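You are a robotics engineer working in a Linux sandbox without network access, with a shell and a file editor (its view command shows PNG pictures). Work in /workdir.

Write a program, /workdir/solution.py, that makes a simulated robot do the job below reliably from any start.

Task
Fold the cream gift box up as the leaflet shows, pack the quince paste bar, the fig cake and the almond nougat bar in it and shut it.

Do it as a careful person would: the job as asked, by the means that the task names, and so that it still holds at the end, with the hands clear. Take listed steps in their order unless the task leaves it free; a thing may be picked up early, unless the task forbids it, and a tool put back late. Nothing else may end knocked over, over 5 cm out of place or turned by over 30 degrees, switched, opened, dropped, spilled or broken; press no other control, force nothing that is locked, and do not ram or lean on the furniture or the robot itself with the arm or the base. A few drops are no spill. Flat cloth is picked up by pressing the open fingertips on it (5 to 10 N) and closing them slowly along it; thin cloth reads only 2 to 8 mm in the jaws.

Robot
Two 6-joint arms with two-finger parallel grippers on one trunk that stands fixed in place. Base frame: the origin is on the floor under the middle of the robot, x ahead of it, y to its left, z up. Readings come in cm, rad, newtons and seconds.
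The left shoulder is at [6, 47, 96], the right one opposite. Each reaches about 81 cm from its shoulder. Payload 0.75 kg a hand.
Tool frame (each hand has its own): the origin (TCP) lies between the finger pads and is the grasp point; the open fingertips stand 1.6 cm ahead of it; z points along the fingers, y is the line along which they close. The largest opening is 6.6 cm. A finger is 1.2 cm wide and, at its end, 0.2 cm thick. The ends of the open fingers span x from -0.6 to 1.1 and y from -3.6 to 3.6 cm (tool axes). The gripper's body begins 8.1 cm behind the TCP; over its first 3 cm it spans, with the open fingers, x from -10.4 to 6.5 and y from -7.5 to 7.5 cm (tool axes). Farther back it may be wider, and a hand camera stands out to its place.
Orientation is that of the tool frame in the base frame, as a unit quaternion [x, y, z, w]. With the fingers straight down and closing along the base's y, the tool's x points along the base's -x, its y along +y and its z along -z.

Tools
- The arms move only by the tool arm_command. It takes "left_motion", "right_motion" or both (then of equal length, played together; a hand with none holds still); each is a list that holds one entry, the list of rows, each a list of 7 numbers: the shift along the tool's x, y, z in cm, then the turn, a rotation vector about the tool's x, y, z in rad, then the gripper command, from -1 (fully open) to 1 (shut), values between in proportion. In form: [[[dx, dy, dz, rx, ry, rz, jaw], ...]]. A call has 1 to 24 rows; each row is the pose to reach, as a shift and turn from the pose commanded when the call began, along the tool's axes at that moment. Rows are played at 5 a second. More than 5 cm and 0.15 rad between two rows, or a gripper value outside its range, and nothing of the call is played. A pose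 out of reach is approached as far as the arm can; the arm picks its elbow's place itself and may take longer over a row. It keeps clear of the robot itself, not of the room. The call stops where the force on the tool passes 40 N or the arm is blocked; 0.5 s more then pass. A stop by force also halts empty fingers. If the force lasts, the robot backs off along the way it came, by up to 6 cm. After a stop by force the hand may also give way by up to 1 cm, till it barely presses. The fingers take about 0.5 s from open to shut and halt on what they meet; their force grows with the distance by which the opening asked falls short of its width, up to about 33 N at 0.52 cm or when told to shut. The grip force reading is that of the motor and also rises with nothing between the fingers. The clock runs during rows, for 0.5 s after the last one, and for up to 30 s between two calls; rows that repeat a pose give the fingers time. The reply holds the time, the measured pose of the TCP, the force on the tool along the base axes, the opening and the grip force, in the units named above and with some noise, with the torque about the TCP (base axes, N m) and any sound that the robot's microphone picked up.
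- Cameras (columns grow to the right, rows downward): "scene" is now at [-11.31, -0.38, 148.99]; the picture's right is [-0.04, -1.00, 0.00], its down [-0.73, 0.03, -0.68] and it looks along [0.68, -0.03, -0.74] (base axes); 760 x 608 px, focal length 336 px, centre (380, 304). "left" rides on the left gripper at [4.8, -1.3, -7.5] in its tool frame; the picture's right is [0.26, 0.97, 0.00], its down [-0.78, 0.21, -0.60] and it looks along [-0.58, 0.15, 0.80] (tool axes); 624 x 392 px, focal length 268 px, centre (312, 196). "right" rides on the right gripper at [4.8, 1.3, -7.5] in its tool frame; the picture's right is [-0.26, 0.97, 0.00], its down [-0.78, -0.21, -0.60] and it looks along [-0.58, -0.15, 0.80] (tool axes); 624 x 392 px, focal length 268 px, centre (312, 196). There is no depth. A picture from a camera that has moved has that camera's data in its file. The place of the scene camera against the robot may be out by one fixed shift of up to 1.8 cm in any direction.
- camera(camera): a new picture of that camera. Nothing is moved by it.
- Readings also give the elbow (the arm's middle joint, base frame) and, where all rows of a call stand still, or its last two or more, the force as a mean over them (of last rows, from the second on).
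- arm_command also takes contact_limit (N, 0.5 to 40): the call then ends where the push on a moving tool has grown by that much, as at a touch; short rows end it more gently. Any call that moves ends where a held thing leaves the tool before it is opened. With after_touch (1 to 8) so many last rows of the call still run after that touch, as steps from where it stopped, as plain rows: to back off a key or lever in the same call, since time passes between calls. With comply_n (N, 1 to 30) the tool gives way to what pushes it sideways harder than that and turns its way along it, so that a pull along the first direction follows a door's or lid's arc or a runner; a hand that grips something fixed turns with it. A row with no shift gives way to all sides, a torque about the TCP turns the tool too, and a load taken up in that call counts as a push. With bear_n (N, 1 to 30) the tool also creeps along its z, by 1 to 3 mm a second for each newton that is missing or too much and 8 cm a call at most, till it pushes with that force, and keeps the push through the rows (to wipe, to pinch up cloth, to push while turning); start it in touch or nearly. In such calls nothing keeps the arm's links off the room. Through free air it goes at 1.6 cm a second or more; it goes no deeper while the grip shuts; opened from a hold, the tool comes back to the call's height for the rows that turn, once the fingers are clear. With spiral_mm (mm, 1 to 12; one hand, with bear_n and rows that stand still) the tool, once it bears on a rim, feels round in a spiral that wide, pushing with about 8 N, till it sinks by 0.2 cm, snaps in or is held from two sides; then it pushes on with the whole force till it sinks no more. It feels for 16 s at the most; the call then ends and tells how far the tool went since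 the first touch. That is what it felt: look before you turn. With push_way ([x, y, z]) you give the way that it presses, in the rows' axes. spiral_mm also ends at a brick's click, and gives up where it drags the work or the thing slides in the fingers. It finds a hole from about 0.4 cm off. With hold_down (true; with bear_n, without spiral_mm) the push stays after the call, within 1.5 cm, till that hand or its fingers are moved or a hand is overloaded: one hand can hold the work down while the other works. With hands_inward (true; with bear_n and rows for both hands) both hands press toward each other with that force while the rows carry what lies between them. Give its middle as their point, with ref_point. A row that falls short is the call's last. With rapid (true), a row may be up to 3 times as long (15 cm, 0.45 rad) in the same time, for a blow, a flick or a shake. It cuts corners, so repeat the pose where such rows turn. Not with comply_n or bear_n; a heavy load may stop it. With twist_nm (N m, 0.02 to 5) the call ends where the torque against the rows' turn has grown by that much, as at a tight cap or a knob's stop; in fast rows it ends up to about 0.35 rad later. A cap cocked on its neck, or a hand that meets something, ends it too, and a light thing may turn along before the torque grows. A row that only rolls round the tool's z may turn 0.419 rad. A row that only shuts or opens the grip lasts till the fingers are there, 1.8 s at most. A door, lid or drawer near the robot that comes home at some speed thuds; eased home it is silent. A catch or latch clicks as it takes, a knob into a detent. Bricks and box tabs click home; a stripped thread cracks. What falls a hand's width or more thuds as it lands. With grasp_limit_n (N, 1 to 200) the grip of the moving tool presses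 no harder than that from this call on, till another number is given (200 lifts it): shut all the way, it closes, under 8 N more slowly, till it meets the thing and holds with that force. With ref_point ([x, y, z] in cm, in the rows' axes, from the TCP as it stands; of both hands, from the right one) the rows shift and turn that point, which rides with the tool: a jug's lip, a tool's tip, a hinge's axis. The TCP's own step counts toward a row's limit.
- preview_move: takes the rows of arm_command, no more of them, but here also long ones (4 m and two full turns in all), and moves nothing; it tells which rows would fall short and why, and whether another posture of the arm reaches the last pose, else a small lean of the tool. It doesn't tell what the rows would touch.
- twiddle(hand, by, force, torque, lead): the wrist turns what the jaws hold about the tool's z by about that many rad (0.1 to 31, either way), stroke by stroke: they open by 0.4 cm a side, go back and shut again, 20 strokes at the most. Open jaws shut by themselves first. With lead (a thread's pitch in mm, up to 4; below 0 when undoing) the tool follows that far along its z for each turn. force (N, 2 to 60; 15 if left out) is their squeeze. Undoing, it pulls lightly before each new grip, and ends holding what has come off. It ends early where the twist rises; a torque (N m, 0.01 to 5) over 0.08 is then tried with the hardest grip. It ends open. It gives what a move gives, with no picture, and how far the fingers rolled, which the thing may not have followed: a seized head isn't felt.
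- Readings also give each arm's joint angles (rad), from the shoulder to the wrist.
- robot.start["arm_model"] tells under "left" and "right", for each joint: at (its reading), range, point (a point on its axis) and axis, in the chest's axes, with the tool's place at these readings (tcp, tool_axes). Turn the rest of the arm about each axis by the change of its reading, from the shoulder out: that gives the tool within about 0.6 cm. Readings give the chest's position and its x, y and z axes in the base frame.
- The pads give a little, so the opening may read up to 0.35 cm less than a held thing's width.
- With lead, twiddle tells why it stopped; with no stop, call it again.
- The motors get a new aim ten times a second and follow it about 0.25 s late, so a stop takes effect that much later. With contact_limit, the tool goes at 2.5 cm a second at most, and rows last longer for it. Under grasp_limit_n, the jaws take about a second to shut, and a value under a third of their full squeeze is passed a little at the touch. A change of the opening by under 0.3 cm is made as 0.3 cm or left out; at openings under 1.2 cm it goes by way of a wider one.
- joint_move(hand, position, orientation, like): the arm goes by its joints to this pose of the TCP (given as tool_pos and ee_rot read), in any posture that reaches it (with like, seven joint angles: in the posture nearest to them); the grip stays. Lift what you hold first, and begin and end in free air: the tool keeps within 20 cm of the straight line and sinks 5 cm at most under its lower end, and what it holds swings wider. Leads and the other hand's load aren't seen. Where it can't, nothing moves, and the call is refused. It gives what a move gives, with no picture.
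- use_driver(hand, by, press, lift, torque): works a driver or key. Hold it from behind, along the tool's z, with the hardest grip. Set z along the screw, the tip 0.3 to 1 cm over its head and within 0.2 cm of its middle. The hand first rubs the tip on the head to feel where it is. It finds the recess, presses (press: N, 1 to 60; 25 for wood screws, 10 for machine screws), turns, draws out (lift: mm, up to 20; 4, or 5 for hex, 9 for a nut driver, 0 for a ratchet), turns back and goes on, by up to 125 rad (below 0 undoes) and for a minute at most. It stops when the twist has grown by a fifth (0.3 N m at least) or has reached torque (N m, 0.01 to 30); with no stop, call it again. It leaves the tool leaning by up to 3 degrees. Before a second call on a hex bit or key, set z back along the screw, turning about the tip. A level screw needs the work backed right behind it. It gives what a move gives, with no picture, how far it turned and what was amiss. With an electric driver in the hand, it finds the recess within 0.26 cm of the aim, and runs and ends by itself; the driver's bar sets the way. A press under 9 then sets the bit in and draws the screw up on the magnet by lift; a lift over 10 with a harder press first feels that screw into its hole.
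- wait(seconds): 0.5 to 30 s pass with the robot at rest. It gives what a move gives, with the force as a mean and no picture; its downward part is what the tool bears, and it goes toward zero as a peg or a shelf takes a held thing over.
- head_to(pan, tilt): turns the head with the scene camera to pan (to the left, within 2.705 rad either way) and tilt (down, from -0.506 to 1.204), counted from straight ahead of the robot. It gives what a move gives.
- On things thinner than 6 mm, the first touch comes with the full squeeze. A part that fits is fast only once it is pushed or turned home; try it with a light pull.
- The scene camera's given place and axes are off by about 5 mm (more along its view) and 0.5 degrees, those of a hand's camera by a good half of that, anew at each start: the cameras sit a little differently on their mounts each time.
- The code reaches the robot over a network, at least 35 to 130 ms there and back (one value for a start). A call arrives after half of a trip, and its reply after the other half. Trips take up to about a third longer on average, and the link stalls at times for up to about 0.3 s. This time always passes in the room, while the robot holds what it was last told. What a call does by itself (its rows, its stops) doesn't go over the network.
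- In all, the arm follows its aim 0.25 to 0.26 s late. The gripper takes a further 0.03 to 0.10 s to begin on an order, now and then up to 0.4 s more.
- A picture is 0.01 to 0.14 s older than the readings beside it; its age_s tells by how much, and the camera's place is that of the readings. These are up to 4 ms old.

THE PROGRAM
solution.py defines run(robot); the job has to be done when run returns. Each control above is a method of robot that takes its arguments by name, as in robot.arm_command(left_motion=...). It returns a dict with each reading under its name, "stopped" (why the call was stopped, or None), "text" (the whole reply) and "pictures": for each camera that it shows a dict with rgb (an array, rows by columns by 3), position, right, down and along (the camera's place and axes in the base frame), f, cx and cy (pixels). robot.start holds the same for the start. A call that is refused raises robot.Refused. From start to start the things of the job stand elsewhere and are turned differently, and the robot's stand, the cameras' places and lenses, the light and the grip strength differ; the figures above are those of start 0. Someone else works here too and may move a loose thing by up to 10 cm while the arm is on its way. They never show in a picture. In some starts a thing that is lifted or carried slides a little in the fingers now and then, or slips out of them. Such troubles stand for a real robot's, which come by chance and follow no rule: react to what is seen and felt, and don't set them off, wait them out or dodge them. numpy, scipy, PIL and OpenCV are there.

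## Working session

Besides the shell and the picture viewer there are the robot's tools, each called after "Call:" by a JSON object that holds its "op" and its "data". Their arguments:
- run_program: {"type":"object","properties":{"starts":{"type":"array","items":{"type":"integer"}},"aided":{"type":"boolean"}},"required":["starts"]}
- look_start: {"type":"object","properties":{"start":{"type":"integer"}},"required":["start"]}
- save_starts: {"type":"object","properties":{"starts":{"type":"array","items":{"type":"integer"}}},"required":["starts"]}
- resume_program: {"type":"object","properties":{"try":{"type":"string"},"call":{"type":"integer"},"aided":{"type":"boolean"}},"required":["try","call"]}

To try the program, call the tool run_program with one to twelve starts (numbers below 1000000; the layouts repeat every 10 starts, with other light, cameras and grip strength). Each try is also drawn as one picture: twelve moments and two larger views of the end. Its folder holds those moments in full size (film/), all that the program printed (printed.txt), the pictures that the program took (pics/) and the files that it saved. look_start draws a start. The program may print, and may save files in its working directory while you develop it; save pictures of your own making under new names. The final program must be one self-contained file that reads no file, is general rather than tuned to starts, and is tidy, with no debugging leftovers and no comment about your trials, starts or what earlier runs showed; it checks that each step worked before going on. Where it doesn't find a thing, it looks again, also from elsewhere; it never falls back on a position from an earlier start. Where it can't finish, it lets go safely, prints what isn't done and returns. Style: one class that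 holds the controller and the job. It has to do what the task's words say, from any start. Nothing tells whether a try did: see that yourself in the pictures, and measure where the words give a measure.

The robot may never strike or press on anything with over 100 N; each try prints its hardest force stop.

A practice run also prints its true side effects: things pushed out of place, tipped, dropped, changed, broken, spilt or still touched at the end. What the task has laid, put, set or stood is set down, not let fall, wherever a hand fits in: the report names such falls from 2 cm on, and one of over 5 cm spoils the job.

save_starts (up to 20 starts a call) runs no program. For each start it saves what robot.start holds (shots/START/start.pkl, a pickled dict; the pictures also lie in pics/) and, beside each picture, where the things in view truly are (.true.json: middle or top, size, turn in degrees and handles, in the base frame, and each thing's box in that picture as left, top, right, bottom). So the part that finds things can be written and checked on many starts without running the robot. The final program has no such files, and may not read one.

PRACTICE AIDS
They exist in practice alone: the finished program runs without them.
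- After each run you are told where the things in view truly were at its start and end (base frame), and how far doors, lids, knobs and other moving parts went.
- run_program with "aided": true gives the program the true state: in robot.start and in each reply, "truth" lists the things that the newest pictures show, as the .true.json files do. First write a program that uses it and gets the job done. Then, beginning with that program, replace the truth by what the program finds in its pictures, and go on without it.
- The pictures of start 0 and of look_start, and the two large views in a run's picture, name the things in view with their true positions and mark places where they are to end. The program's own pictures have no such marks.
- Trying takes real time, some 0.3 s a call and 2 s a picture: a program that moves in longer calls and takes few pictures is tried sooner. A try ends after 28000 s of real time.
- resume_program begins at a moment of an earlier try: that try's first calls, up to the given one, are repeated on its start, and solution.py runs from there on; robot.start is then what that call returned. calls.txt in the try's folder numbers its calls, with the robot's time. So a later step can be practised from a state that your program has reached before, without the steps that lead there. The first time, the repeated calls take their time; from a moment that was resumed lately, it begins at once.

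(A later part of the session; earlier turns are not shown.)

```bash
cd /workdir && cat src/c_fold.py
```

```text
    # ----------------------------------------------------------------------------------- folding

    def box_camera(self, view):
        return self.in_box_frame(self.camera_pose(view), self.origin, self.yaw)

    def in_place(self):
        """Whether the scene camera shows the box, and not the bare table, where the box is thought to be."""
        view = self.take("scene")
        inside = cv2.erode(silhouette(view, self.box_camera(view), self.folds), np.ones((5, 5), np.uint8))
        bare, card = ((view[key] * inside).sum() for key in ("wood", "card"))
        self.bare = bare / (bare + card + 1)
        return bare < 0.12 * (bare + card) + 40

    def confirm(self):
        if not self.in_place():
            raise RuntimeError("the box has moved")

    def locate(self, view):
        """Finds the box in the scene camera after it may have been pushed some way from where it was."""
        camera, margin, best = self.camera_pose(view), 60, None
        for turn in range(-45, 46, 3):
            mask = silhouette(view, self.in_box_frame(camera, self.origin, self.yaw + turn), self.folds)
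            grown = cv2.dilate(mask, np.ones((7, 7), np.uint8))
            x, y, w, h = cv2.boundingRect(grown)
            shape = np.float32(grown)[y:y + h, x:x + w] - 2 * mask[y:y + h, x:x + w]
            wood = np.pad(view["wood"], margin)[y:y + h + 2 * margin, x:x + w + 2 * margin]
            _, score, _, corner = cv2.minMaxLoc(cv2.matchTemplate(wood, shape, cv2.TM_CCORR))
            if best is None or score > best[0]:
                best = (score, turn, np.array(corner) - margin)
        pixel = project(view, camera, self.origin) + best[2]
        self.origin, self.yaw = on_plane(view, camera, pixel, self.origin[2]), self.yaw + best[1]
        self.track([view], reaches=(5, 4, 3, 2))

    def evidence(self, view):
        """For each pixel, how much it speaks for the box being there, and the picture's slopes off the table's edges."""
        pixels = np.dstack(np.mgrid[:view["card"].shape[0], :view["card"].shape[1]][::-1])
        points = on_plane(view, self.camera_pose(view), pixels, self.origin[2])[..., :2]
        corners = self.table[:, 0]
        inside = np.inf
        for a, b in zip(corners, np.roll(corners, -1, 0)):
            inward = unit((b - a)[::-1] * [-1, 1])
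            inside = np.minimum(inside, (points - a) @ inward * np.sign((corners.mean(0) - a) @ inward))
        sign = view["card"] * (inside > 1.5) * (points[..., 0] < self.far - 1) - view["wood"]
        slopes = [gaussian_filter(np.log(view["blue"] + 20), 1.0, order=order) * (abs(inside) > 2) for order in ((0, 1), (1, 0))]
        return sign * (0.25 if view["camera"] in HANDS else 1.0), slopes

    def measure(self, views, names, loose=()):
        """Finds in these views where the box is and how far the named creases, and the loose ones, are folded."""
        def support(trial):
            folds = {**self.folds, **trial}
            return sum((silhouette(view, pose, folds) * sign).sum() + 6 * edge_support(view, slopes, pose, folds, trial)
                       for view, pose, (sign, slopes) in zip(views, poses, signs)) - 0.5 * sum(
                           abs(fold - expected.get(name, 0)) for name, fold in trial.items())

        signs, expected = [self.evidence(view) for view in views], dict(self.folds)
        free = [name for name in loose if name in self.folds and name not in names] + list(names)
        for groups, step in (([[name] for name in free if name not in names] + [names], 6), ([[name] for name in free], 3)):
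            self.locate(views[0])
            poses = [self.box_camera(view) for view in views]
            for group in groups:
                trials = itertools.product(*(np.arange(*FOLD_RANGES.get(name.split()[-1], (0.0, 103)), step) for name in group))
                self.folds.update(max((dict(zip(group, trial)) for trial in trials), key=support))
        self.track(views, free, reaches=(5, 3, 2))
        return min(self.folds[name] for name in names)

    def inspect(self, *names):
        """Takes the hands aside and measures the box with all three cameras; returns the least fold of these creases."""
        self.arrive({hand: self.pose(hand, ASIDE, lean(0, 85), OPEN) for hand in HANDS})
        views = [self.take(camera) for camera in ("scene", *HANDS)]
        self.keep(views, names)
        return self.measure(views, names, ("lid",) if self.latched else ("front", "back", "lid"))

    def withdraw(self, hand, *steps):
        """Takes the hand away by these steps in the box frame, without turning it."""
        tip = forward(hand, self.goal[hand])[0]
        ways = np.cumsum([(0, 0, 0), *steps], 0) * [HANDS[hand], 1, 1] @ rz(self.yaw).T
        self.move(hand, *[(tip + way, None, None, np.zeros(3)) for way in ways], step=2.5)

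    def arrive(self, targets):
        """Takes hands to these waypoints; one that has to turn far does so out at the side of the box."""
        aside = {}
        for hand, (tip, axes, jaw, _) in targets.items():
            if abs(inverse(hand, tip, axes) - self.goal[hand])[3:].max() > 0.7:
                aside[hand] = (self.pose(hand, ASIDE, np.eye(3))[0], axes, jaw)
        if aside:
            self.move_both({hand: [(target[0],)] for hand, target in aside.items()}, step=4.0)
            self.fly(aside)
        self.fly(targets)

    def hold_down(self, hand, u, v, axes, jaw=0.0, above=8.0):
        """Presses the fingertips on a flat part of the box."""
        def at(z, force=0.0):
            return self.pose(hand, np.array([u, v, CARD + 0.5 * abs(axes[2, 0]) + z]), axes, jaw, push=-force * UP)
        self.arrive({hand: at(above)})
        self.confirm()
        self.touch(hand, at(1.0), step=2.0, settle=True)
        self.touch(hand, at(0), at(0, HOLD_FORCE), step=0.5)

    def work(self, hand, waypoints, step, share=0.7):
        """Moves one hand while the other holds the box down and takes this share of the push."""
        holder, rows = OTHER[hand], self.rows(hand, waypoints, step)
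        brace = [(self.goal[holder], self.jaw[holder], self.push[holder] * UP - share * push * [1, 1, 0])
                 for _, _, push in rows]
        if not self.play({hand: rows, holder: brace}):
            raise RuntimeError(f"the {hand} hand was stopped")

    def follow(self, hand, waypoints, gain=2.0):
        """Like work, but halts at each waypoint and adds to the push what it takes to keep the soft arm on its way."""
        extra = np.zeros(3)
        for tip, axes, jaw, push in waypoints:
            self.work(hand, [(tip, axes, jaw, push + extra)], 0.7)
            extra = np.clip(extra + gain * (tip - self.where(hand)[0]), -6, 6)

    def prise(self, hand, edge, outward, axes, radius, angle, force):
        """Lifts a flap off the table by the friction of one fingertip, pressed hard against its edge."""
        way = rz(outward) @ [1, 0, 0]

        def at(out, up, push=(0, 0, 0)):
            point = np.array([*edge, 0.2 * np.hypot(*axes[:2, 2])]) + out * way + up * UP
            return self.pose(hand, point, axes, OPEN, way, push)

        def arc(a, push):
            return at(radius * (cosd(a) - 1), radius * sind(a), -push * (cosd(a) * way + sind(a) * UP))

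        self.arrive({hand: at(0.9, 4)})
        self.track([self.take(hand)], reaches=(8, 5, 3, 2), slack=0.3)
        self.move(hand, at(0.85, 0.8), step=1.5, settle=True)
        self.work(hand, [at(0.8, 0), at(0.8, 0, -4 * UP), at(0, 0, -4 * UP)]
                  + [at(0, 0, -4 * UP - force * part * way) for part in (0.2, 0.4, 0.6, 0.8, 1)], 0.25)
        self.work(hand, [at(0, 0, -2 * UP - force * way)] + [arc(a, force) for a in np.linspace(0, angle, 5)], 0.3)
        self.work(hand, [arc(angle, 0), at(1.5, radius * sind(angle))], 1.0)

    def raise_front(self):
        """Prises up the right front ear, slips a finger under it to the front wall and lifts that."""
        axes = lean(-20, 30, 90)

        def at(u, fold, radius=4.6, inward=0.0, force=0.0):
            point = [u, -HALF_DEPTH, 0.15] + rx(-fold) @ [0, -radius, -0.55 * sind(fold)]
            return self.pose("right", point, axes, OPEN, -UP, force * rx(-fold) @ UP - [inward, 0, 0])

        self.hold_down("left", -3.0, -4.9, lean(22, 50))
        self.prise("right", (15.5, -7.9), 0, lean(0, 78, 90), 5.5, 30, 14)
        self.note("prised", "right front ear", cams=["right"])
        self.arrive({"right": self.pose("right", np.array([17.0, -9.7, 3]), axes, OPEN, -UP)})
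        self.move("right", at(16.5, 12, 4.2), settle=True)
        self.work("right", [at(16.2, 0, 4.2), at(10.5, 0), at(10.3, 0, inward=4)], 0.5)
        self.work("right", [at(10.0, 8, inward=7, force=8), at(9.2, 14, inward=7, force=9), at(8.5, 22, inward=6, force=9)], 0.3)
        self.note("under", "front", "right front ear", cams=["right"])
        self.work("right", [at(8.2, fold, inward=2, force=9) for fold in range(30, 61, 10)], 0.8)
        self.note("60", "front", "right front ear", cams=["right"])
        self.work("right", [at(8.2, fold, inward=2, force=9) for fold in range(70, 91, 10)], 0.8)
        self.note("pushed", "front", "right front ear", cams=["right"])
        self.work("right", [at(8.2, 65), at(8.2, 35), at(8.2, 20), at(17, 20)], 2.0)
        self.folds.update({"front": 42.0, "right front ear": 12.0})
        self.withdraw("left", (2, 2, 9), (18, 0, 2))
        self.withdraw("right", (4, 0, 8))

    def on_front(self, hand, fold, jaw, radius=2.9, shift=(0, 0, 0), force=0.0, roll=0.0):
        """The waypoint with the jaws astride the front wall; roll tips the box about its side that is nearer to the hand."""
        pivot = np.array([10.3, 0, 0])
        point = np.add([5.8, -HALF_DEPTH, CARD / 2], shift) + rx(-fold) @ [0, -radius, 0]
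        return self.pose(hand, pivot + ry(roll) @ (point - pivot), ry(roll) @ rx(90 - fold) @ ry(20) @ lean(-90, 90, -90),
                         jaw, push=-force * UP)

    def check_pinch(self, hand, layers=1):
        if self.width(hand) < (layers - 0.75) * CARD:
            raise RuntimeError(f"the {hand} hand has missed the card")

    def pinch_front(self, hand, aside=0.0):
        """Takes the box by its front wall and sets it in its place, or so far to the left; returns the wall's fold."""
        fold = max(self.folds["front"], 78)
        shift = (0, -3.0 * sind(max(70 - self.folds["front"], 0)), 0)
        jaw, deep = (4.0, 2.8) if self.latched else (5.6, 2.0)
        self.arrive({hand: self.on_front(hand, fold, jaw, 9.0, shift)})
        self.confirm()
        self.touch(hand, self.on_front(hand, fold, jaw, deep, shift), step=1.5)
        self.move(hand, self.on_front(hand, fold, 0.0, deep + 0.4, shift), self.on_front(hand, fold, 0.0, 2.9, shift), hold=2)
        self.note("pinched %.2f" % self.width(hand), "front")
        self.check_pinch(hand)
        self.origin, self.yaw = self.work_place()
        self.origin[1] += aside
        self.touch(hand, self.on_front(hand, fold, 0.0), step=1.0)
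        return fold

    def release_front(self, hand, fold):
        self.move(hand, self.on_front(hand, fold, 0.0), step=1.5)
        self.move(hand, *[self.on_front(hand, fold, 4.0, radius) for radius in (2.9, 2.9, 9.0)])

    def slide_box(self, hand, aside=0.0):
        """Brings the box to its place, or so far to the left of it."""
        if self.latched:
            self.inspect("lid")
        self.release_front(hand, self.pinch_front(hand, aside))
        self.inspect("lid" if self.latched else "front")

    def fold_front(self):
        """Bends the front wall far over the floor, so that it springs back to nearly upright."""
        self.move("right", *[self.on_front("right", fold, 0.0, force=4)
                             for fold in np.linspace(self.pinch_front("right"), 140, 7)], hold=1)
        self.note("turned", "front")
        self.move("right", *[self.on_front("right", fold, 0.0) for fold in range(124, 73, -10)])
        self.release_front("right", 76)
        self.folds["front"] = 72.0
        self.note("rest", "front")

    def raise_back(self):
        """Lifts the box by its front wall to get the jaws round a wing of the lid, and swings the back wall up by that.

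        The wing is bent straight again at the top, or the side wall would catch on it.
        """
        def on_wing(fold, jaw, force=0.0, back=0.0):
            normal, bend = rx(fold) @ UP, np.interp(fold, (15, 60), (35, 18)) - back
            point = rx(fold) @ ([9.2, 11.8, 0] + ry(-bend) @ [0.4, 0, 0]) + [0, HALF_DEPTH, 0]
            axes = rx(min(fold, 85)) @ ry(-bend) @ lean(np.interp(fold, (15, 70), (0, 18)), 0, 90)
            return self.pose("left", point, axes, jaw, -normal, force * normal)

        def under(u, z):
            return self.pose("left", np.array([u, 17.5, z]), lean(0, 35, 90), 5.6, -UP)

        self.pinch_front("right")
        self.move("right", self.on_front("right", 78, 0.0, shift=9 * UP), step=2.0)
        self.arrive({"left": under(17.5, 3.5)})
        self.check_pinch("right")
        self.move("left", under(16.5, 0.5), under(9.8, 0.5), step=1.5)
        self.note("under", "front", "back", "left wing")
        self.move("right", self.on_front("right", 82, 0.0), step=1.5)
        self.move("left", under(9.8, 1.2), on_wing(8, 0.0), hold=2)
        self.note("pinched %.2f" % self.width("left"), "front", "back", "left wing")
        self.release_front("right", 84)
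        self.check_pinch("left")
        self.folds["back"] = 8.0
        self.hold_down("right", 0, -0.5, lean(-10, 55))
        self.work("left", [on_wing(8, 1.5)] + [on_wing(fold, 2.0, force=3) for fold in range(20, 91, 10)], 1.5)
        self.note("pushed", "back", "lid", "left wing")
        self.work("left", [on_wing(85, 0.0)] * 3 + [on_wing(85, 0.0, back=back) for back in (15, 30, 44, 44, 30, 15)], 1.5)
        self.note("straight", "back", "lid", "left wing")
        self.work("left", [on_wing(fold, 3.0, back=12) for fold in range(80, 39, -10)], 2.5)
        self.folds["back"] = 44.0
        self.note("rest", "back", "lid", "left wing")
        self.withdraw("left", (9, 0, 3))
        self.withdraw("right", (0, 0, 8))

    def fold_back(self):
        """Bends the back wall far over the floor by the lid and holds it until the crease has set, so that it springs back upright.

        The floor bends its ears backward meanwhile.
        """
        def on_lid(fold, u=8.0, force=0.0):
            normal = rx(fold) @ UP
            point = rx(fold) @ [u, 11.0, -np.interp(fold, (85, 150), (0, 0.6))] + [0, HALF_DEPTH, 0]
            slant, bend = np.interp(fold, (60, 100, 145), (16, 18, 38)), np.interp(fold, (60, 145), (10, 0))
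            return self.pose("left", point, rx(min(fold, 85)) @ ry(-bend) @ lean(slant, 0, 90), OPEN, -normal, force * normal)

        start = np.clip(self.folds["back"] - 7, 32, 60)
        self.hold_down("right", 14.5, -1.5, lean(0, 45), 3.4)
        self.arrive({"left": on_lid(start, 18.0)})
        self.work("left", [on_lid(start)] + [on_lid(fold, force=3) for fold in np.linspace(start + 15, 156, 11)]
                  + [on_lid(160, force=9)] * 3, 1.5)
        self.note("pushed", "back", "lid", "left wing", "front")
        self.reading = self.robot.wait(seconds=25)
        self.work("left", [on_lid(fold) for fold in range(150, 69, -10)] + [on_lid(70, 17.5)], 2.5)
        self.folds.update({"back": 85.0, "lid": 3.0, "left back ear": -32.0, "right back ear": -32.0})
        self.note("back done", "back", "lid", "left wing", "front")
        self.withdraw("right", (0, 0, 8))

    def fold_ears(self, hand):
        """Pushes the ears on one side far inward, while the other hand holds the box down by its flat side."""
        self.hold_down(OTHER[hand], 14.0, 0.0, lean(0, 45), OPEN)
        for wall, side, start, slants, roll in (("back", 1, -55, (8, -10, -18), 5), ("front", -1, -25, (10, 10, 10), 35)):
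            def at(angle, out=0.0):
                reach = np.interp(angle, (30, 90), (3.9, 3.6 + 0.3 * side)) + out
                turn, shift = panel_frames({**self.folds, f"right {wall} ear": angle})[f"right {wall} ear"]
                point = [9.98 + reach, side * np.interp(angle, (40, 150), (8.9, 7.1)), -0.15]
                return self.pose(hand, turn @ point + shift, lean(np.interp(angle, (-55, -10, 150), slants), 34, roll))
            self.arrive({hand: at(start, 4.1)})
            self.work(hand, [at(start, 0.7)] + [at(angle) for angle in range(start + 15, 156, 15)], 1.0)
            self.note("pushed", wall, f"{hand} {wall} ear")
            self.work(hand, [at(angle) for angle in (120, 95, 70)] + [at(50, 5.2)], 2.0)
            self.folds[f"{hand} {wall} ear"] = 75.0
        self.withdraw(OTHER[hand], (0, 0, 8))

    def on_side(self, hand, folds, elevation, jaw, finger, radius, force=0.0, drag=0.0):
        """The waypoint with one fingertip on the outside of a side's inner wall, at these folds of its three creases."""
        turn, shift = panel_frames(dict(zip(("right outer", "right top", "right inner"), folds)))["right inner"]
        axes = rx(np.interp(elevation, (45, 62, 85), (0, 7, 21))) @ lean(0, elevation, 90)
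        return self.pose(hand, turn @ [16.3 + radius, -1.4, -0.1] + shift, axes, jaw, finger * np.array([1, 0, -1]),
                         turn @ [drag, 0, force])

    def raise_side(self, hand):
        """Tips the box by its front wall to get a finger under a side, sets it down again and swings the side upright."""
        names = [f"{hand} {part}" for part in ("outer", "top", "inner", "front ear", "back ear")] + ["front", "back"]
        holder = OTHER[hand]

        def under(u, z=0.7):
            return self.pose(hand, np.array([u, -1.4, z]), lean(0, 28, 90), OPEN, -UP)

        def at(folds, radius=3.2, force=0.0):
            return self.on_side(hand, folds, 33, 2.6, 1, radius, force)

        fold = self.pinch_front(holder)
        self.move(holder, self.on_front(holder, fold, 0.0, shift=1.2 * UP, roll=5), step=1.0, settle=True)
        self.arrive({hand: under(27.0, 4.0)})
        self.check_pinch(holder)
        self.touch(hand, under(25.5), under(19.2), step=1.5)
        self.note("under", *names[:3], "front")
        self.move(holder, *[self.on_front(holder, fold + 3, 0.0, force=force) for force in (0, HOLD_FORCE)], step=0.8)
        self.note("down", *names)
        self.work(hand, [at((outer, outer / 12, outer / 12), force=2) for outer in range(10, 91, 10)], 1.5)
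        self.note("up", *names)
        self.work(hand, [at((outer, 0, 0)) for outer in (70, 50, 35)] + [at((33, 0, 0), 9.5)], 2.5)
        self.folds[f"{hand} outer"] = 43.0
        self.release_front(holder, fold)
        self.withdraw(hand, (0, 0, 6))

    def roll_side(self, hand):
        """Pushes a side upright with one finger, just above its top strip so that the strip bends first."""
        names = [f"{hand} {part}" for part in ("outer", "top", "inner")] + ["front", "back"]

        def at(folds, radius, force=0.0, drag=0.0):
            return self.on_side(hand, folds, 35, np.interp(folds[0], (17, 32), (1.0, 4.2)), -1, radius, force, drag)

        self.arrive({hand: at((9.5, 0, 0), 8.0)})
        if self.folds.get(f"{hand} inner", 0) > 30:
            self.work(hand, [at((14, 0, 0), 4.0), at((32, 0, 0), 4.0)] + [at((outer, 46, 25), 1.9) for outer in range(45, 91, 15)], 1.0)
            self.note(f"upright {self.tipbox(hand)}", *names)
        else:
            self.work(hand, [at((17, 0, 0), 2.0), at((32, 0, 0), 2.0)] + [at((outer, 5, 5), 2.9 - outer / 53, 3) for outer in range(45, 91, 15)], 1.5)
            self.note(f"upright {self.tipbox(hand)}", *names)
            self.follow(hand, [at((90, top, 8 + top / 3), 1.2, 11, top / 6) for top in (8, 16, 26, 36, 46)], gain=4.0)
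        self.work(hand, [(None, None, None, -10 * UP)], 0.3)
        self.note(f"level {self.tipbox(hand)} {np.linalg.norm(self.where(hand)[0] - forward(hand, self.goal[hand])[0]):.2f}", *names)
        if HANDS[hand] * self.in_box(hand)[0] > 10.9:
            raise RuntimeError(f"the top of the {hand} side has not bent")
        self.folds.update({f"{hand} outer": 89.0, f"{hand} top": 46.0, f"{hand} inner": 25.0,
                           f"{hand} front ear": 89.0, f"{hand} back ear": 89.0})

    def lock_side(self, hand):
        """Rolls the inner wall down over the ears, squeezes it upright and slides its tabs into their slots."""
        names = [f"{hand} {part}" for part in ("outer", "top", "inner")] + ["front", "back"]

        def at(top, inner, elevation, jaw, radius, force=0.0, drag=0.0):
            return self.on_side(hand, (90, top, inner), elevation, jaw, -1, radius, force, drag)

        if not self.move(hand, at(66, 28, 31, 4.2, 1.0, 14, 4), at(98, 22, 29, 4.2, 1.0, 20, 16), step=0.3, hold=1):
            self.move(hand, at(98, 22, 29, 4.2, 1.0, 14, 10), step=0.3)
        self.note(f"top {self.tipbox(hand)}", *names)
        self.move(hand, at(85, 30, 40, 4.5, 1.0, 10, 6), at(85, 35, 88, 4.5, 1.3, 8, 6), step=0.5)
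        self.note(f"turned {self.tipbox(hand)}", *names)
        self.move(hand, at(98, 36, 90, 4.5, 1.6, 7, 6), at(98, 44, 93, 4.5, 2.8, 4, 4),
                  at(98, 53, 97, 4.2, 4.1, 2, 3), at(98, 58, 97, 3.8, 4.1, 2), step=0.3)
        self.note("astride", *names)
        self.move(hand, at(84, 80, 97, 2.8, 4.1, 0, -2), at(68, 103, 97, 2.0, 4.1, 0, -2), step=0.3)
        self.move(hand, (*at(64, 116, 97, 1.45, 4.1)[:2], 0.0, np.zeros(3)), hold=4)
        self.note("squeezed %.2f" % self.width(hand), *names)
        if not 2 * CARD < self.width(hand) < 5 * CARD:
            raise RuntimeError(f"the {hand} side has not rolled over its ears")
        tip, axes, _, _ = at(70, 110, 92, 1.0, 3.0)
        for grip in (8, 12, 16, 16):
            self.move(hand, (tip, axes, None, np.zeros(3)), hold=3, step=0.2, grasp_limit_n=3)
            self.move(hand, (tip,), hold=3, grasp_limit_n=grip)
            self.note("gripped %.2f %s" % (self.width(hand), self.tipbox(hand)), *names)
            self.move(hand, (tip - 0.3 * UP, None, None, -1.7 * grip * UP), hold=2, step=0.2)
            self.note("slid %.2f %s" % (self.width(hand), self.tipbox(hand)), *names)
            if self.clicks >= 2:
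                break
        self.move(hand, (tip, None, 3.0, np.zeros(3)), hold=2, grasp_limit_n=200)
        self.move(hand, (tip + 5 * UP, None, 4.0), (tip + 8 * UP, None, OPEN), step=2.0)
        self.note("released", *names)

    def press_side(self, hand):
        """Lays the fingers across the top of a rolled side and presses it home."""
        names = [f"{hand} {part}" for part in ("outer", "top", "inner")] + ["front", "back"]

        def at(above, force=0.0):
            return self.pose(hand, np.array([8.6, 0.0, 5.5 + above]), lean(0, 30), 4.0, push=-force * UP)

        self.fly({hand: at(5.0)})
        self.move(hand, at(1.2), step=1.5, settle=True)
        self.move(hand, at(0), at(0, 22), step=0.4, hold=2)
        self.note(f"pressed {self.tipbox(hand)}", *names)
        self.withdraw(hand, (0, 0, 5))
        self.note("off", *names)

    def close_side(self, hand):
        """Rolls a side over the ears and latches it, while the other hand holds the box down by its upright front wall."""
        holder, self.clicks = OTHER[hand], 0
        if self.folds[f"{hand} outer"] < 20:
            self.raise_side(hand)
        self.pinch_front(holder)
        self.move(holder, *[self.on_front(holder, 91, 0.0, force=force) for force in (0, HOLD_FORCE)], step=0.5)
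        self.folds["front"] = 90.0
        self.note("held", "front", "back")
        self.track([self.take("scene"), self.take(hand)], [f"{hand} outer"], reaches=(6, 4, 3, 2), slack=0.4)
        self.report("tracked", [f"{hand} outer"])
        self.roll_side(hand)
        self.lock_side(hand)
        if self.clicks >= 2:
            self.press_side(hand)
        self.release_front(holder, 89)

    def side_latched(self, hand):
        """Whether a side stays upright by itself; one that has not latched springs back, with its creases half bent."""
        outer, top, inner = parts = [f"{hand} {part}" for part in ("outer", "top", "inner")]
        if self.clicks >= 2:
            self.folds.update(zip(parts, (90.0, 92.0, 87.0)))
            if self.inspect(outer) > 80:
                self.latched.add(hand)
                self.folds.update(zip(parts, (90.0, 92.0, 87.0)), front=88.0, back=88.0)
                return True
        self.folds.update(zip(parts, (50.0, 15.0, 50.0)))
        self.inspect(outer, inner)
        return False
```

```bash
cd /workdir && cat src/d_pack.py; python3 dev/final.py; python3 dev/lint.py; grep -n "self.log\|self.note\|self.mark" solution.py
```

```text
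    # ----------------------------------------------------------------------------------- packets

    def see_packet(self, name, view, near=(42.0, 0.0), span=58.0):
        """The packet's x, y and yaw, or None."""
        pose, top = self.camera_pose(view), self.origin[2] + PACKET[2]
        score, place = match_packet(view, pose, name, np.array([*near[:2], top]), span, 0.5, range(0, 180, 15), self.far)
        if score > 0.8:
            score, place = match_packet(view, pose, name, np.array([*place[:2], top]), 1.0, 0.1,
                                        place[2] + np.arange(-15, 16, 1.5), self.far)
        return place if score > 1.0 else None

    def find_packets(self, names):
        """Finds these packets on the table with the scene camera; for one that is hidden, the hands go and look as well."""
        found = {}
        for spot in (None, (27, -42), (38, -22), (48, -36), (24, -26)):
            if spot:
                self.fly({hand: (*self.room_pose(hand, (*spot, 25), -165, 80), OPEN) for hand in HANDS})
            for camera in ("scene", *HANDS) if spot else ("scene",):
                view = self.take(camera)
                places = {name: self.see_packet(name, view) for name in names if name not in found}
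                found.update({name: place for name, place in places.items() if place is not None})
                if len(found) == len(names):
                    return found
        raise RuntimeError(" and ".join(f"the {name}" for name in names if name not in found) + " cannot be found")

    def look_into_box(self):
        """The u of each packet whose wrapper shows in the opening of the box."""
        self.park()
        view = self.take("scene")
        self.locate(view)
        u, v = np.mgrid[-9:9:0.2, -5:5:0.2]
        seen = colours(view, self.box_camera(view), np.dstack([u, v, 0 * u + 5.3]))
        return {name: u[mask].mean() for name in WRAPPERS if (mask := has_hue(name, *seen)).mean() > 0.012}

    def clear_of_leaflet(self, tip, axes):
        x, y, _ = (tip + (HAND_CORNERS - TIP) @ axes.T).T
        return not ((x > self.far - 1.5) & (abs(y) < 30)).any()

    def can_take(self, hand, way):
        """Whether the arm can come down to the first of these (tip, axes), pass through them all and rise from the last."""
        try:
            q = np.array([[inverse(hand, tip + [dx, 0, z], axes) for tip, axes in way] for dx, z in ((-0.4, 0), (-0.4, 10), (0.6, 10))])
        except RuntimeError:
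            return False
        return (abs(np.diff(q, axis=1)).max() < 1.0 and abs(q[..., 5]).max() < 2.8 and q[..., 1].max() < 1.12
                and q[..., 4].min() > 0.25 and all(self.clear_of_leaflet(*pose) for pose in way)
                and self.can_follow(hand, [q[1, 0], *q[0], q[1, -1]]))

    def plan_carry(self, hand, place, target, holds, onward=()):
        """Waypoints from the packet's place to the target, with the first of these holds that the arm can keep.

        The arm must also be able to go on from over the target to the points in onward.
        """
        least = wrap(target[2] - place[2], 180)
        for hold, turn in itertools.product(holds, (least, least - np.copysign(180, least))):
            start, end = (np.array([*point[:2], self.origin[2] + grasp_height(hold)]) for point in (place, target))
            way = [(start + part * (end - start) + 2.5 * UP, rz(target[2] - (1 - part) * turn) @ hold)
                   for part in np.linspace(0, 1, 6)]
            way = [(start, way[0][1]), *way, (end, way[-1][1])]
            if self.can_take(hand, way[:-1] + [(point, way[-1][1]) for point in onward or [end]]):
                return way
        return None

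    def rake(self, hand, name, place):
        """Draws a packet that no grip can reach some way toward the middle of the hand's room, with both fingertips behind it."""
        wanted = np.degrees(np.arctan2(-36 * HANDS[hand] - place[1], 42 - place[0]))
        quarter = round((wanted - place[2]) / 90)
        heading = place[2] + 90 * quarter
        forth = rz(heading) @ [1, 0, 0]
        behind = np.array([*place[:2], self.origin[2] + 1.0]) - PACKET[quarter % 2] / 2 * forth
        for elevation, roll in itertools.product((70, 60, 50, 85, 100, 115, 130), (0, 180)):
            axes = lean(heading, elevation, roll)
            first, last = behind - 2.8 * forth, behind + 5.0 * forth
            if self.can_take(hand, [(first, axes), (last, axes)]):
                self.fly({hand: (first + 9.5 * UP, axes, 3.0)})
                self.touch(hand, (first + 2 * UP,), step=2.0, settle=True)
                self.touch(hand, (first,), (last,), (last - 1.5 * forth,), step=0.8)
                self.move(hand, (last - 1.5 * forth + 9.5 * UP,), step=2.0)
                return
        raise RuntimeError(f"the {name} is out of reach")

    def pick(self, hand, name, place, axes):
        """Looks at the packet from close by and takes it gently by its long sides; False if it is not there."""
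        def over(height):
            return np.array([*place[:2], self.origin[2] + height])

        self.fly({hand: (over(10.5), axes, OPEN)})
        for _ in range(4):
            self.move(hand, (over(5), axes, OPEN), step=2.0, settle=True)
            seen = self.see_packet(name, self.take(hand), place, 7.0)
            if seen is None or abs(wrap(seen[2] - place[2], 180)) > 12:
                break
            axes, shift, place = rz(wrap(seen[2] - place[2], 180)) @ axes, np.hypot(*(seen - place)[:2]), seen
            if shift < 1.2:
                if (self.move(hand, (over(3), axes), (over(grasp_height(axes)),), step=1.0, settle=True)
                        and self.move(hand, (None, None, 0.0), hold=7, grasp_limit_n=3.5)
                        and abs(self.width(hand) - PACKET[1]) < 0.7):
                    return True
                break
        self.move(hand, (None, None, OPEN), (forward(hand, self.goal[hand])[0] + 9 * UP,), grasp_limit_n=200)
        return False

    def carry(self, hand, name, place, way, over_box=()):
        """Takes a packet from its place along the way, and on over the box if that is still there, and sets it down.

        Returns False if it did not get there.
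        """
        if not self.pick(hand, name, place, way[0][1]):
            return False
        lifted = forward(hand, self.goal[hand])[0] + way[1][0] - way[0][0]
        held = self.move(hand, (lifted,), *way[2:-1], step=2.0, settle=True) and self.width(hand) > PACKET[1] - 0.6
        if held and over_box and self.in_place():
            way = over_box
            held = self.move(hand, *way[:-1], step=2.0, settle=True) and self.width(hand) > PACKET[1] - 0.6
        held = (held and self.move(hand, (np.minimum(way[-2][0], way[-1][0] + 1.5 * UP),), step=1.0, settle=True)
                and self.move(hand, way[-1], step=0.5, hold=1))
        self.move(hand, (None, None, max(self.width(hand), PACKET[1]) + 0.6), hold=2)
        self.move(hand, (forward(hand, self.goal[hand])[0] + 9 * UP,), step=2.0)
        self.move(hand, (None, None, OPEN), grasp_limit_n=200)
        return held

    def lay_aside(self, name, places, failures):
        """Carries a packet to a free spot at the side; after failures it tries other holds.

        The box is first slid away from a packet that lies too near it to be taken.
        """
        holds = [rz(flip) @ rx(tilt) @ ry(slant) @ FINGERS_DOWN
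                 for tilt in (0, 7, -7) for slant in (0, 15, -15, 30, -30) for flip in (0, 180)]
        place = places[name]
        hand = "left" if place[1] > (self.origin[1] if self.latched else 0.0) else "right"
        if self.latched and abs(place[1] - self.origin[1]) < 20:
            self.slide_box(OTHER[hand], place[1] + 23 * HANDS[hand])
            self.park()
        spots = [np.array([x, -46 * HANDS[hand], -50 * HANDS[hand]]) for x in range(34, 57)]
        spot = min(spots, key=lambda spot: abs(spot[0] - place[0]) + 100 * sum(
            max(0, 11 - np.hypot(*(spot - places[other])[:2])) for other in places if other != name))
        way = self.plan_carry(hand, place, spot, holds[2 * failures:] + holds[:2 * failures])
        try:
            if way and failures % 3 < 2:
                return self.carry(hand, name, place, way)
            self.rake(hand, name, place)
        except RuntimeError as trouble:
            print(f"laying the {name} aside: {trouble}")
            self.back_off()
        return failures % 3 < 2 and not way

    def clear_room(self, names):
        """Lays these packets out of the way of the hands and of the blank, turned so that they can be carried into the box."""
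        failures = dict.fromkeys(names, 0)
        for _ in range(12):
            places = self.find_packets(names)
            astray = [name for name, (x, y, yaw) in places.items()
                      if not (42 < abs(y) < 52 and 31 < x < 59 and abs(wrap(yaw - np.copysign(50, y), 180)) < 20)]
            if not astray:
                return places
            failures[astray[0]] += not self.lay_aside(astray[0], places, failures[astray[0]])
            self.park()
        raise RuntimeError("the packets could not be laid out of the way")

    def pack(self):
        """Lays the packets side by side in the box."""
        for _ in range(9):
            packed = self.look_into_box()
            if len(packed) == len(WRAPPERS):
                return
            places = self.clear_room([name for name in WRAPPERS if name not in packed])
            self.recentre(3.0)
            name = max(places, key=lambda name: places[name][1])
            hand = "left" if places[name][1] > 0 else "right"
            slot = max(SLOTS, key=lambda u: min([3.0] + [abs(u - other) for other in packed.values()]))
            hold = rz(-90) @ lean(-90, 75, 180)
            beside, inside = (self.at([u, v, grasp_height(hold)]) for u, v in ((HANDS[hand] * 23.0, 0.0), (slot, 0.35)))
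            onward = [beside + 9.2 * UP, inside + 9.2 * UP, inside + CARD * UP]
            way = self.plan_carry(hand, places[name], np.array([*beside[:2], self.yaw + 90]), [hold], onward)
            if not way:
                raise RuntimeError(f"the {name} cannot be carried into the box")
            self.carry(hand, name, places[name], way, [(point,) for point in onward])
            self.withdraw(hand, (16, -3, 2))
        raise RuntimeError("the packets could not all be packed")
unused local tip in levers 124
unused local frames in folded 196
unused local folds in align 290
unused local folds in errors 303
unused local pixels in colours 350
unused local step in move_both 526
unused local origin in state 636
unused local yaw in state 636
unused local attempt in find_blank 696
unused local pose in survey 705
unused local middle in blank_path 749
unused local turn in blank_path 749
unused local start in blank_path 749
unused local pace in drag 780
unused local point in drag 780
unused local tip in withdraw 900
unused local share in work 926
unused local top in side_latched 1189
unused local view in find_packets 1213
unused local seen in look_into_box 1227
unused local mask in look_into_box 1227
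unused local dx in can_take 1240
unused local z in can_take 1240
unused local turn in plan_carry 1250
unused local u in lambda 1371
unused local tip in let_go_lid 1411
unused local outward in let_go_lid 1411
unused globals ['rim_samples', 'run']
unused methods ['__init__', 'do_job']
undefined attrs []
unread attrs []
dups []
long lines 40
```

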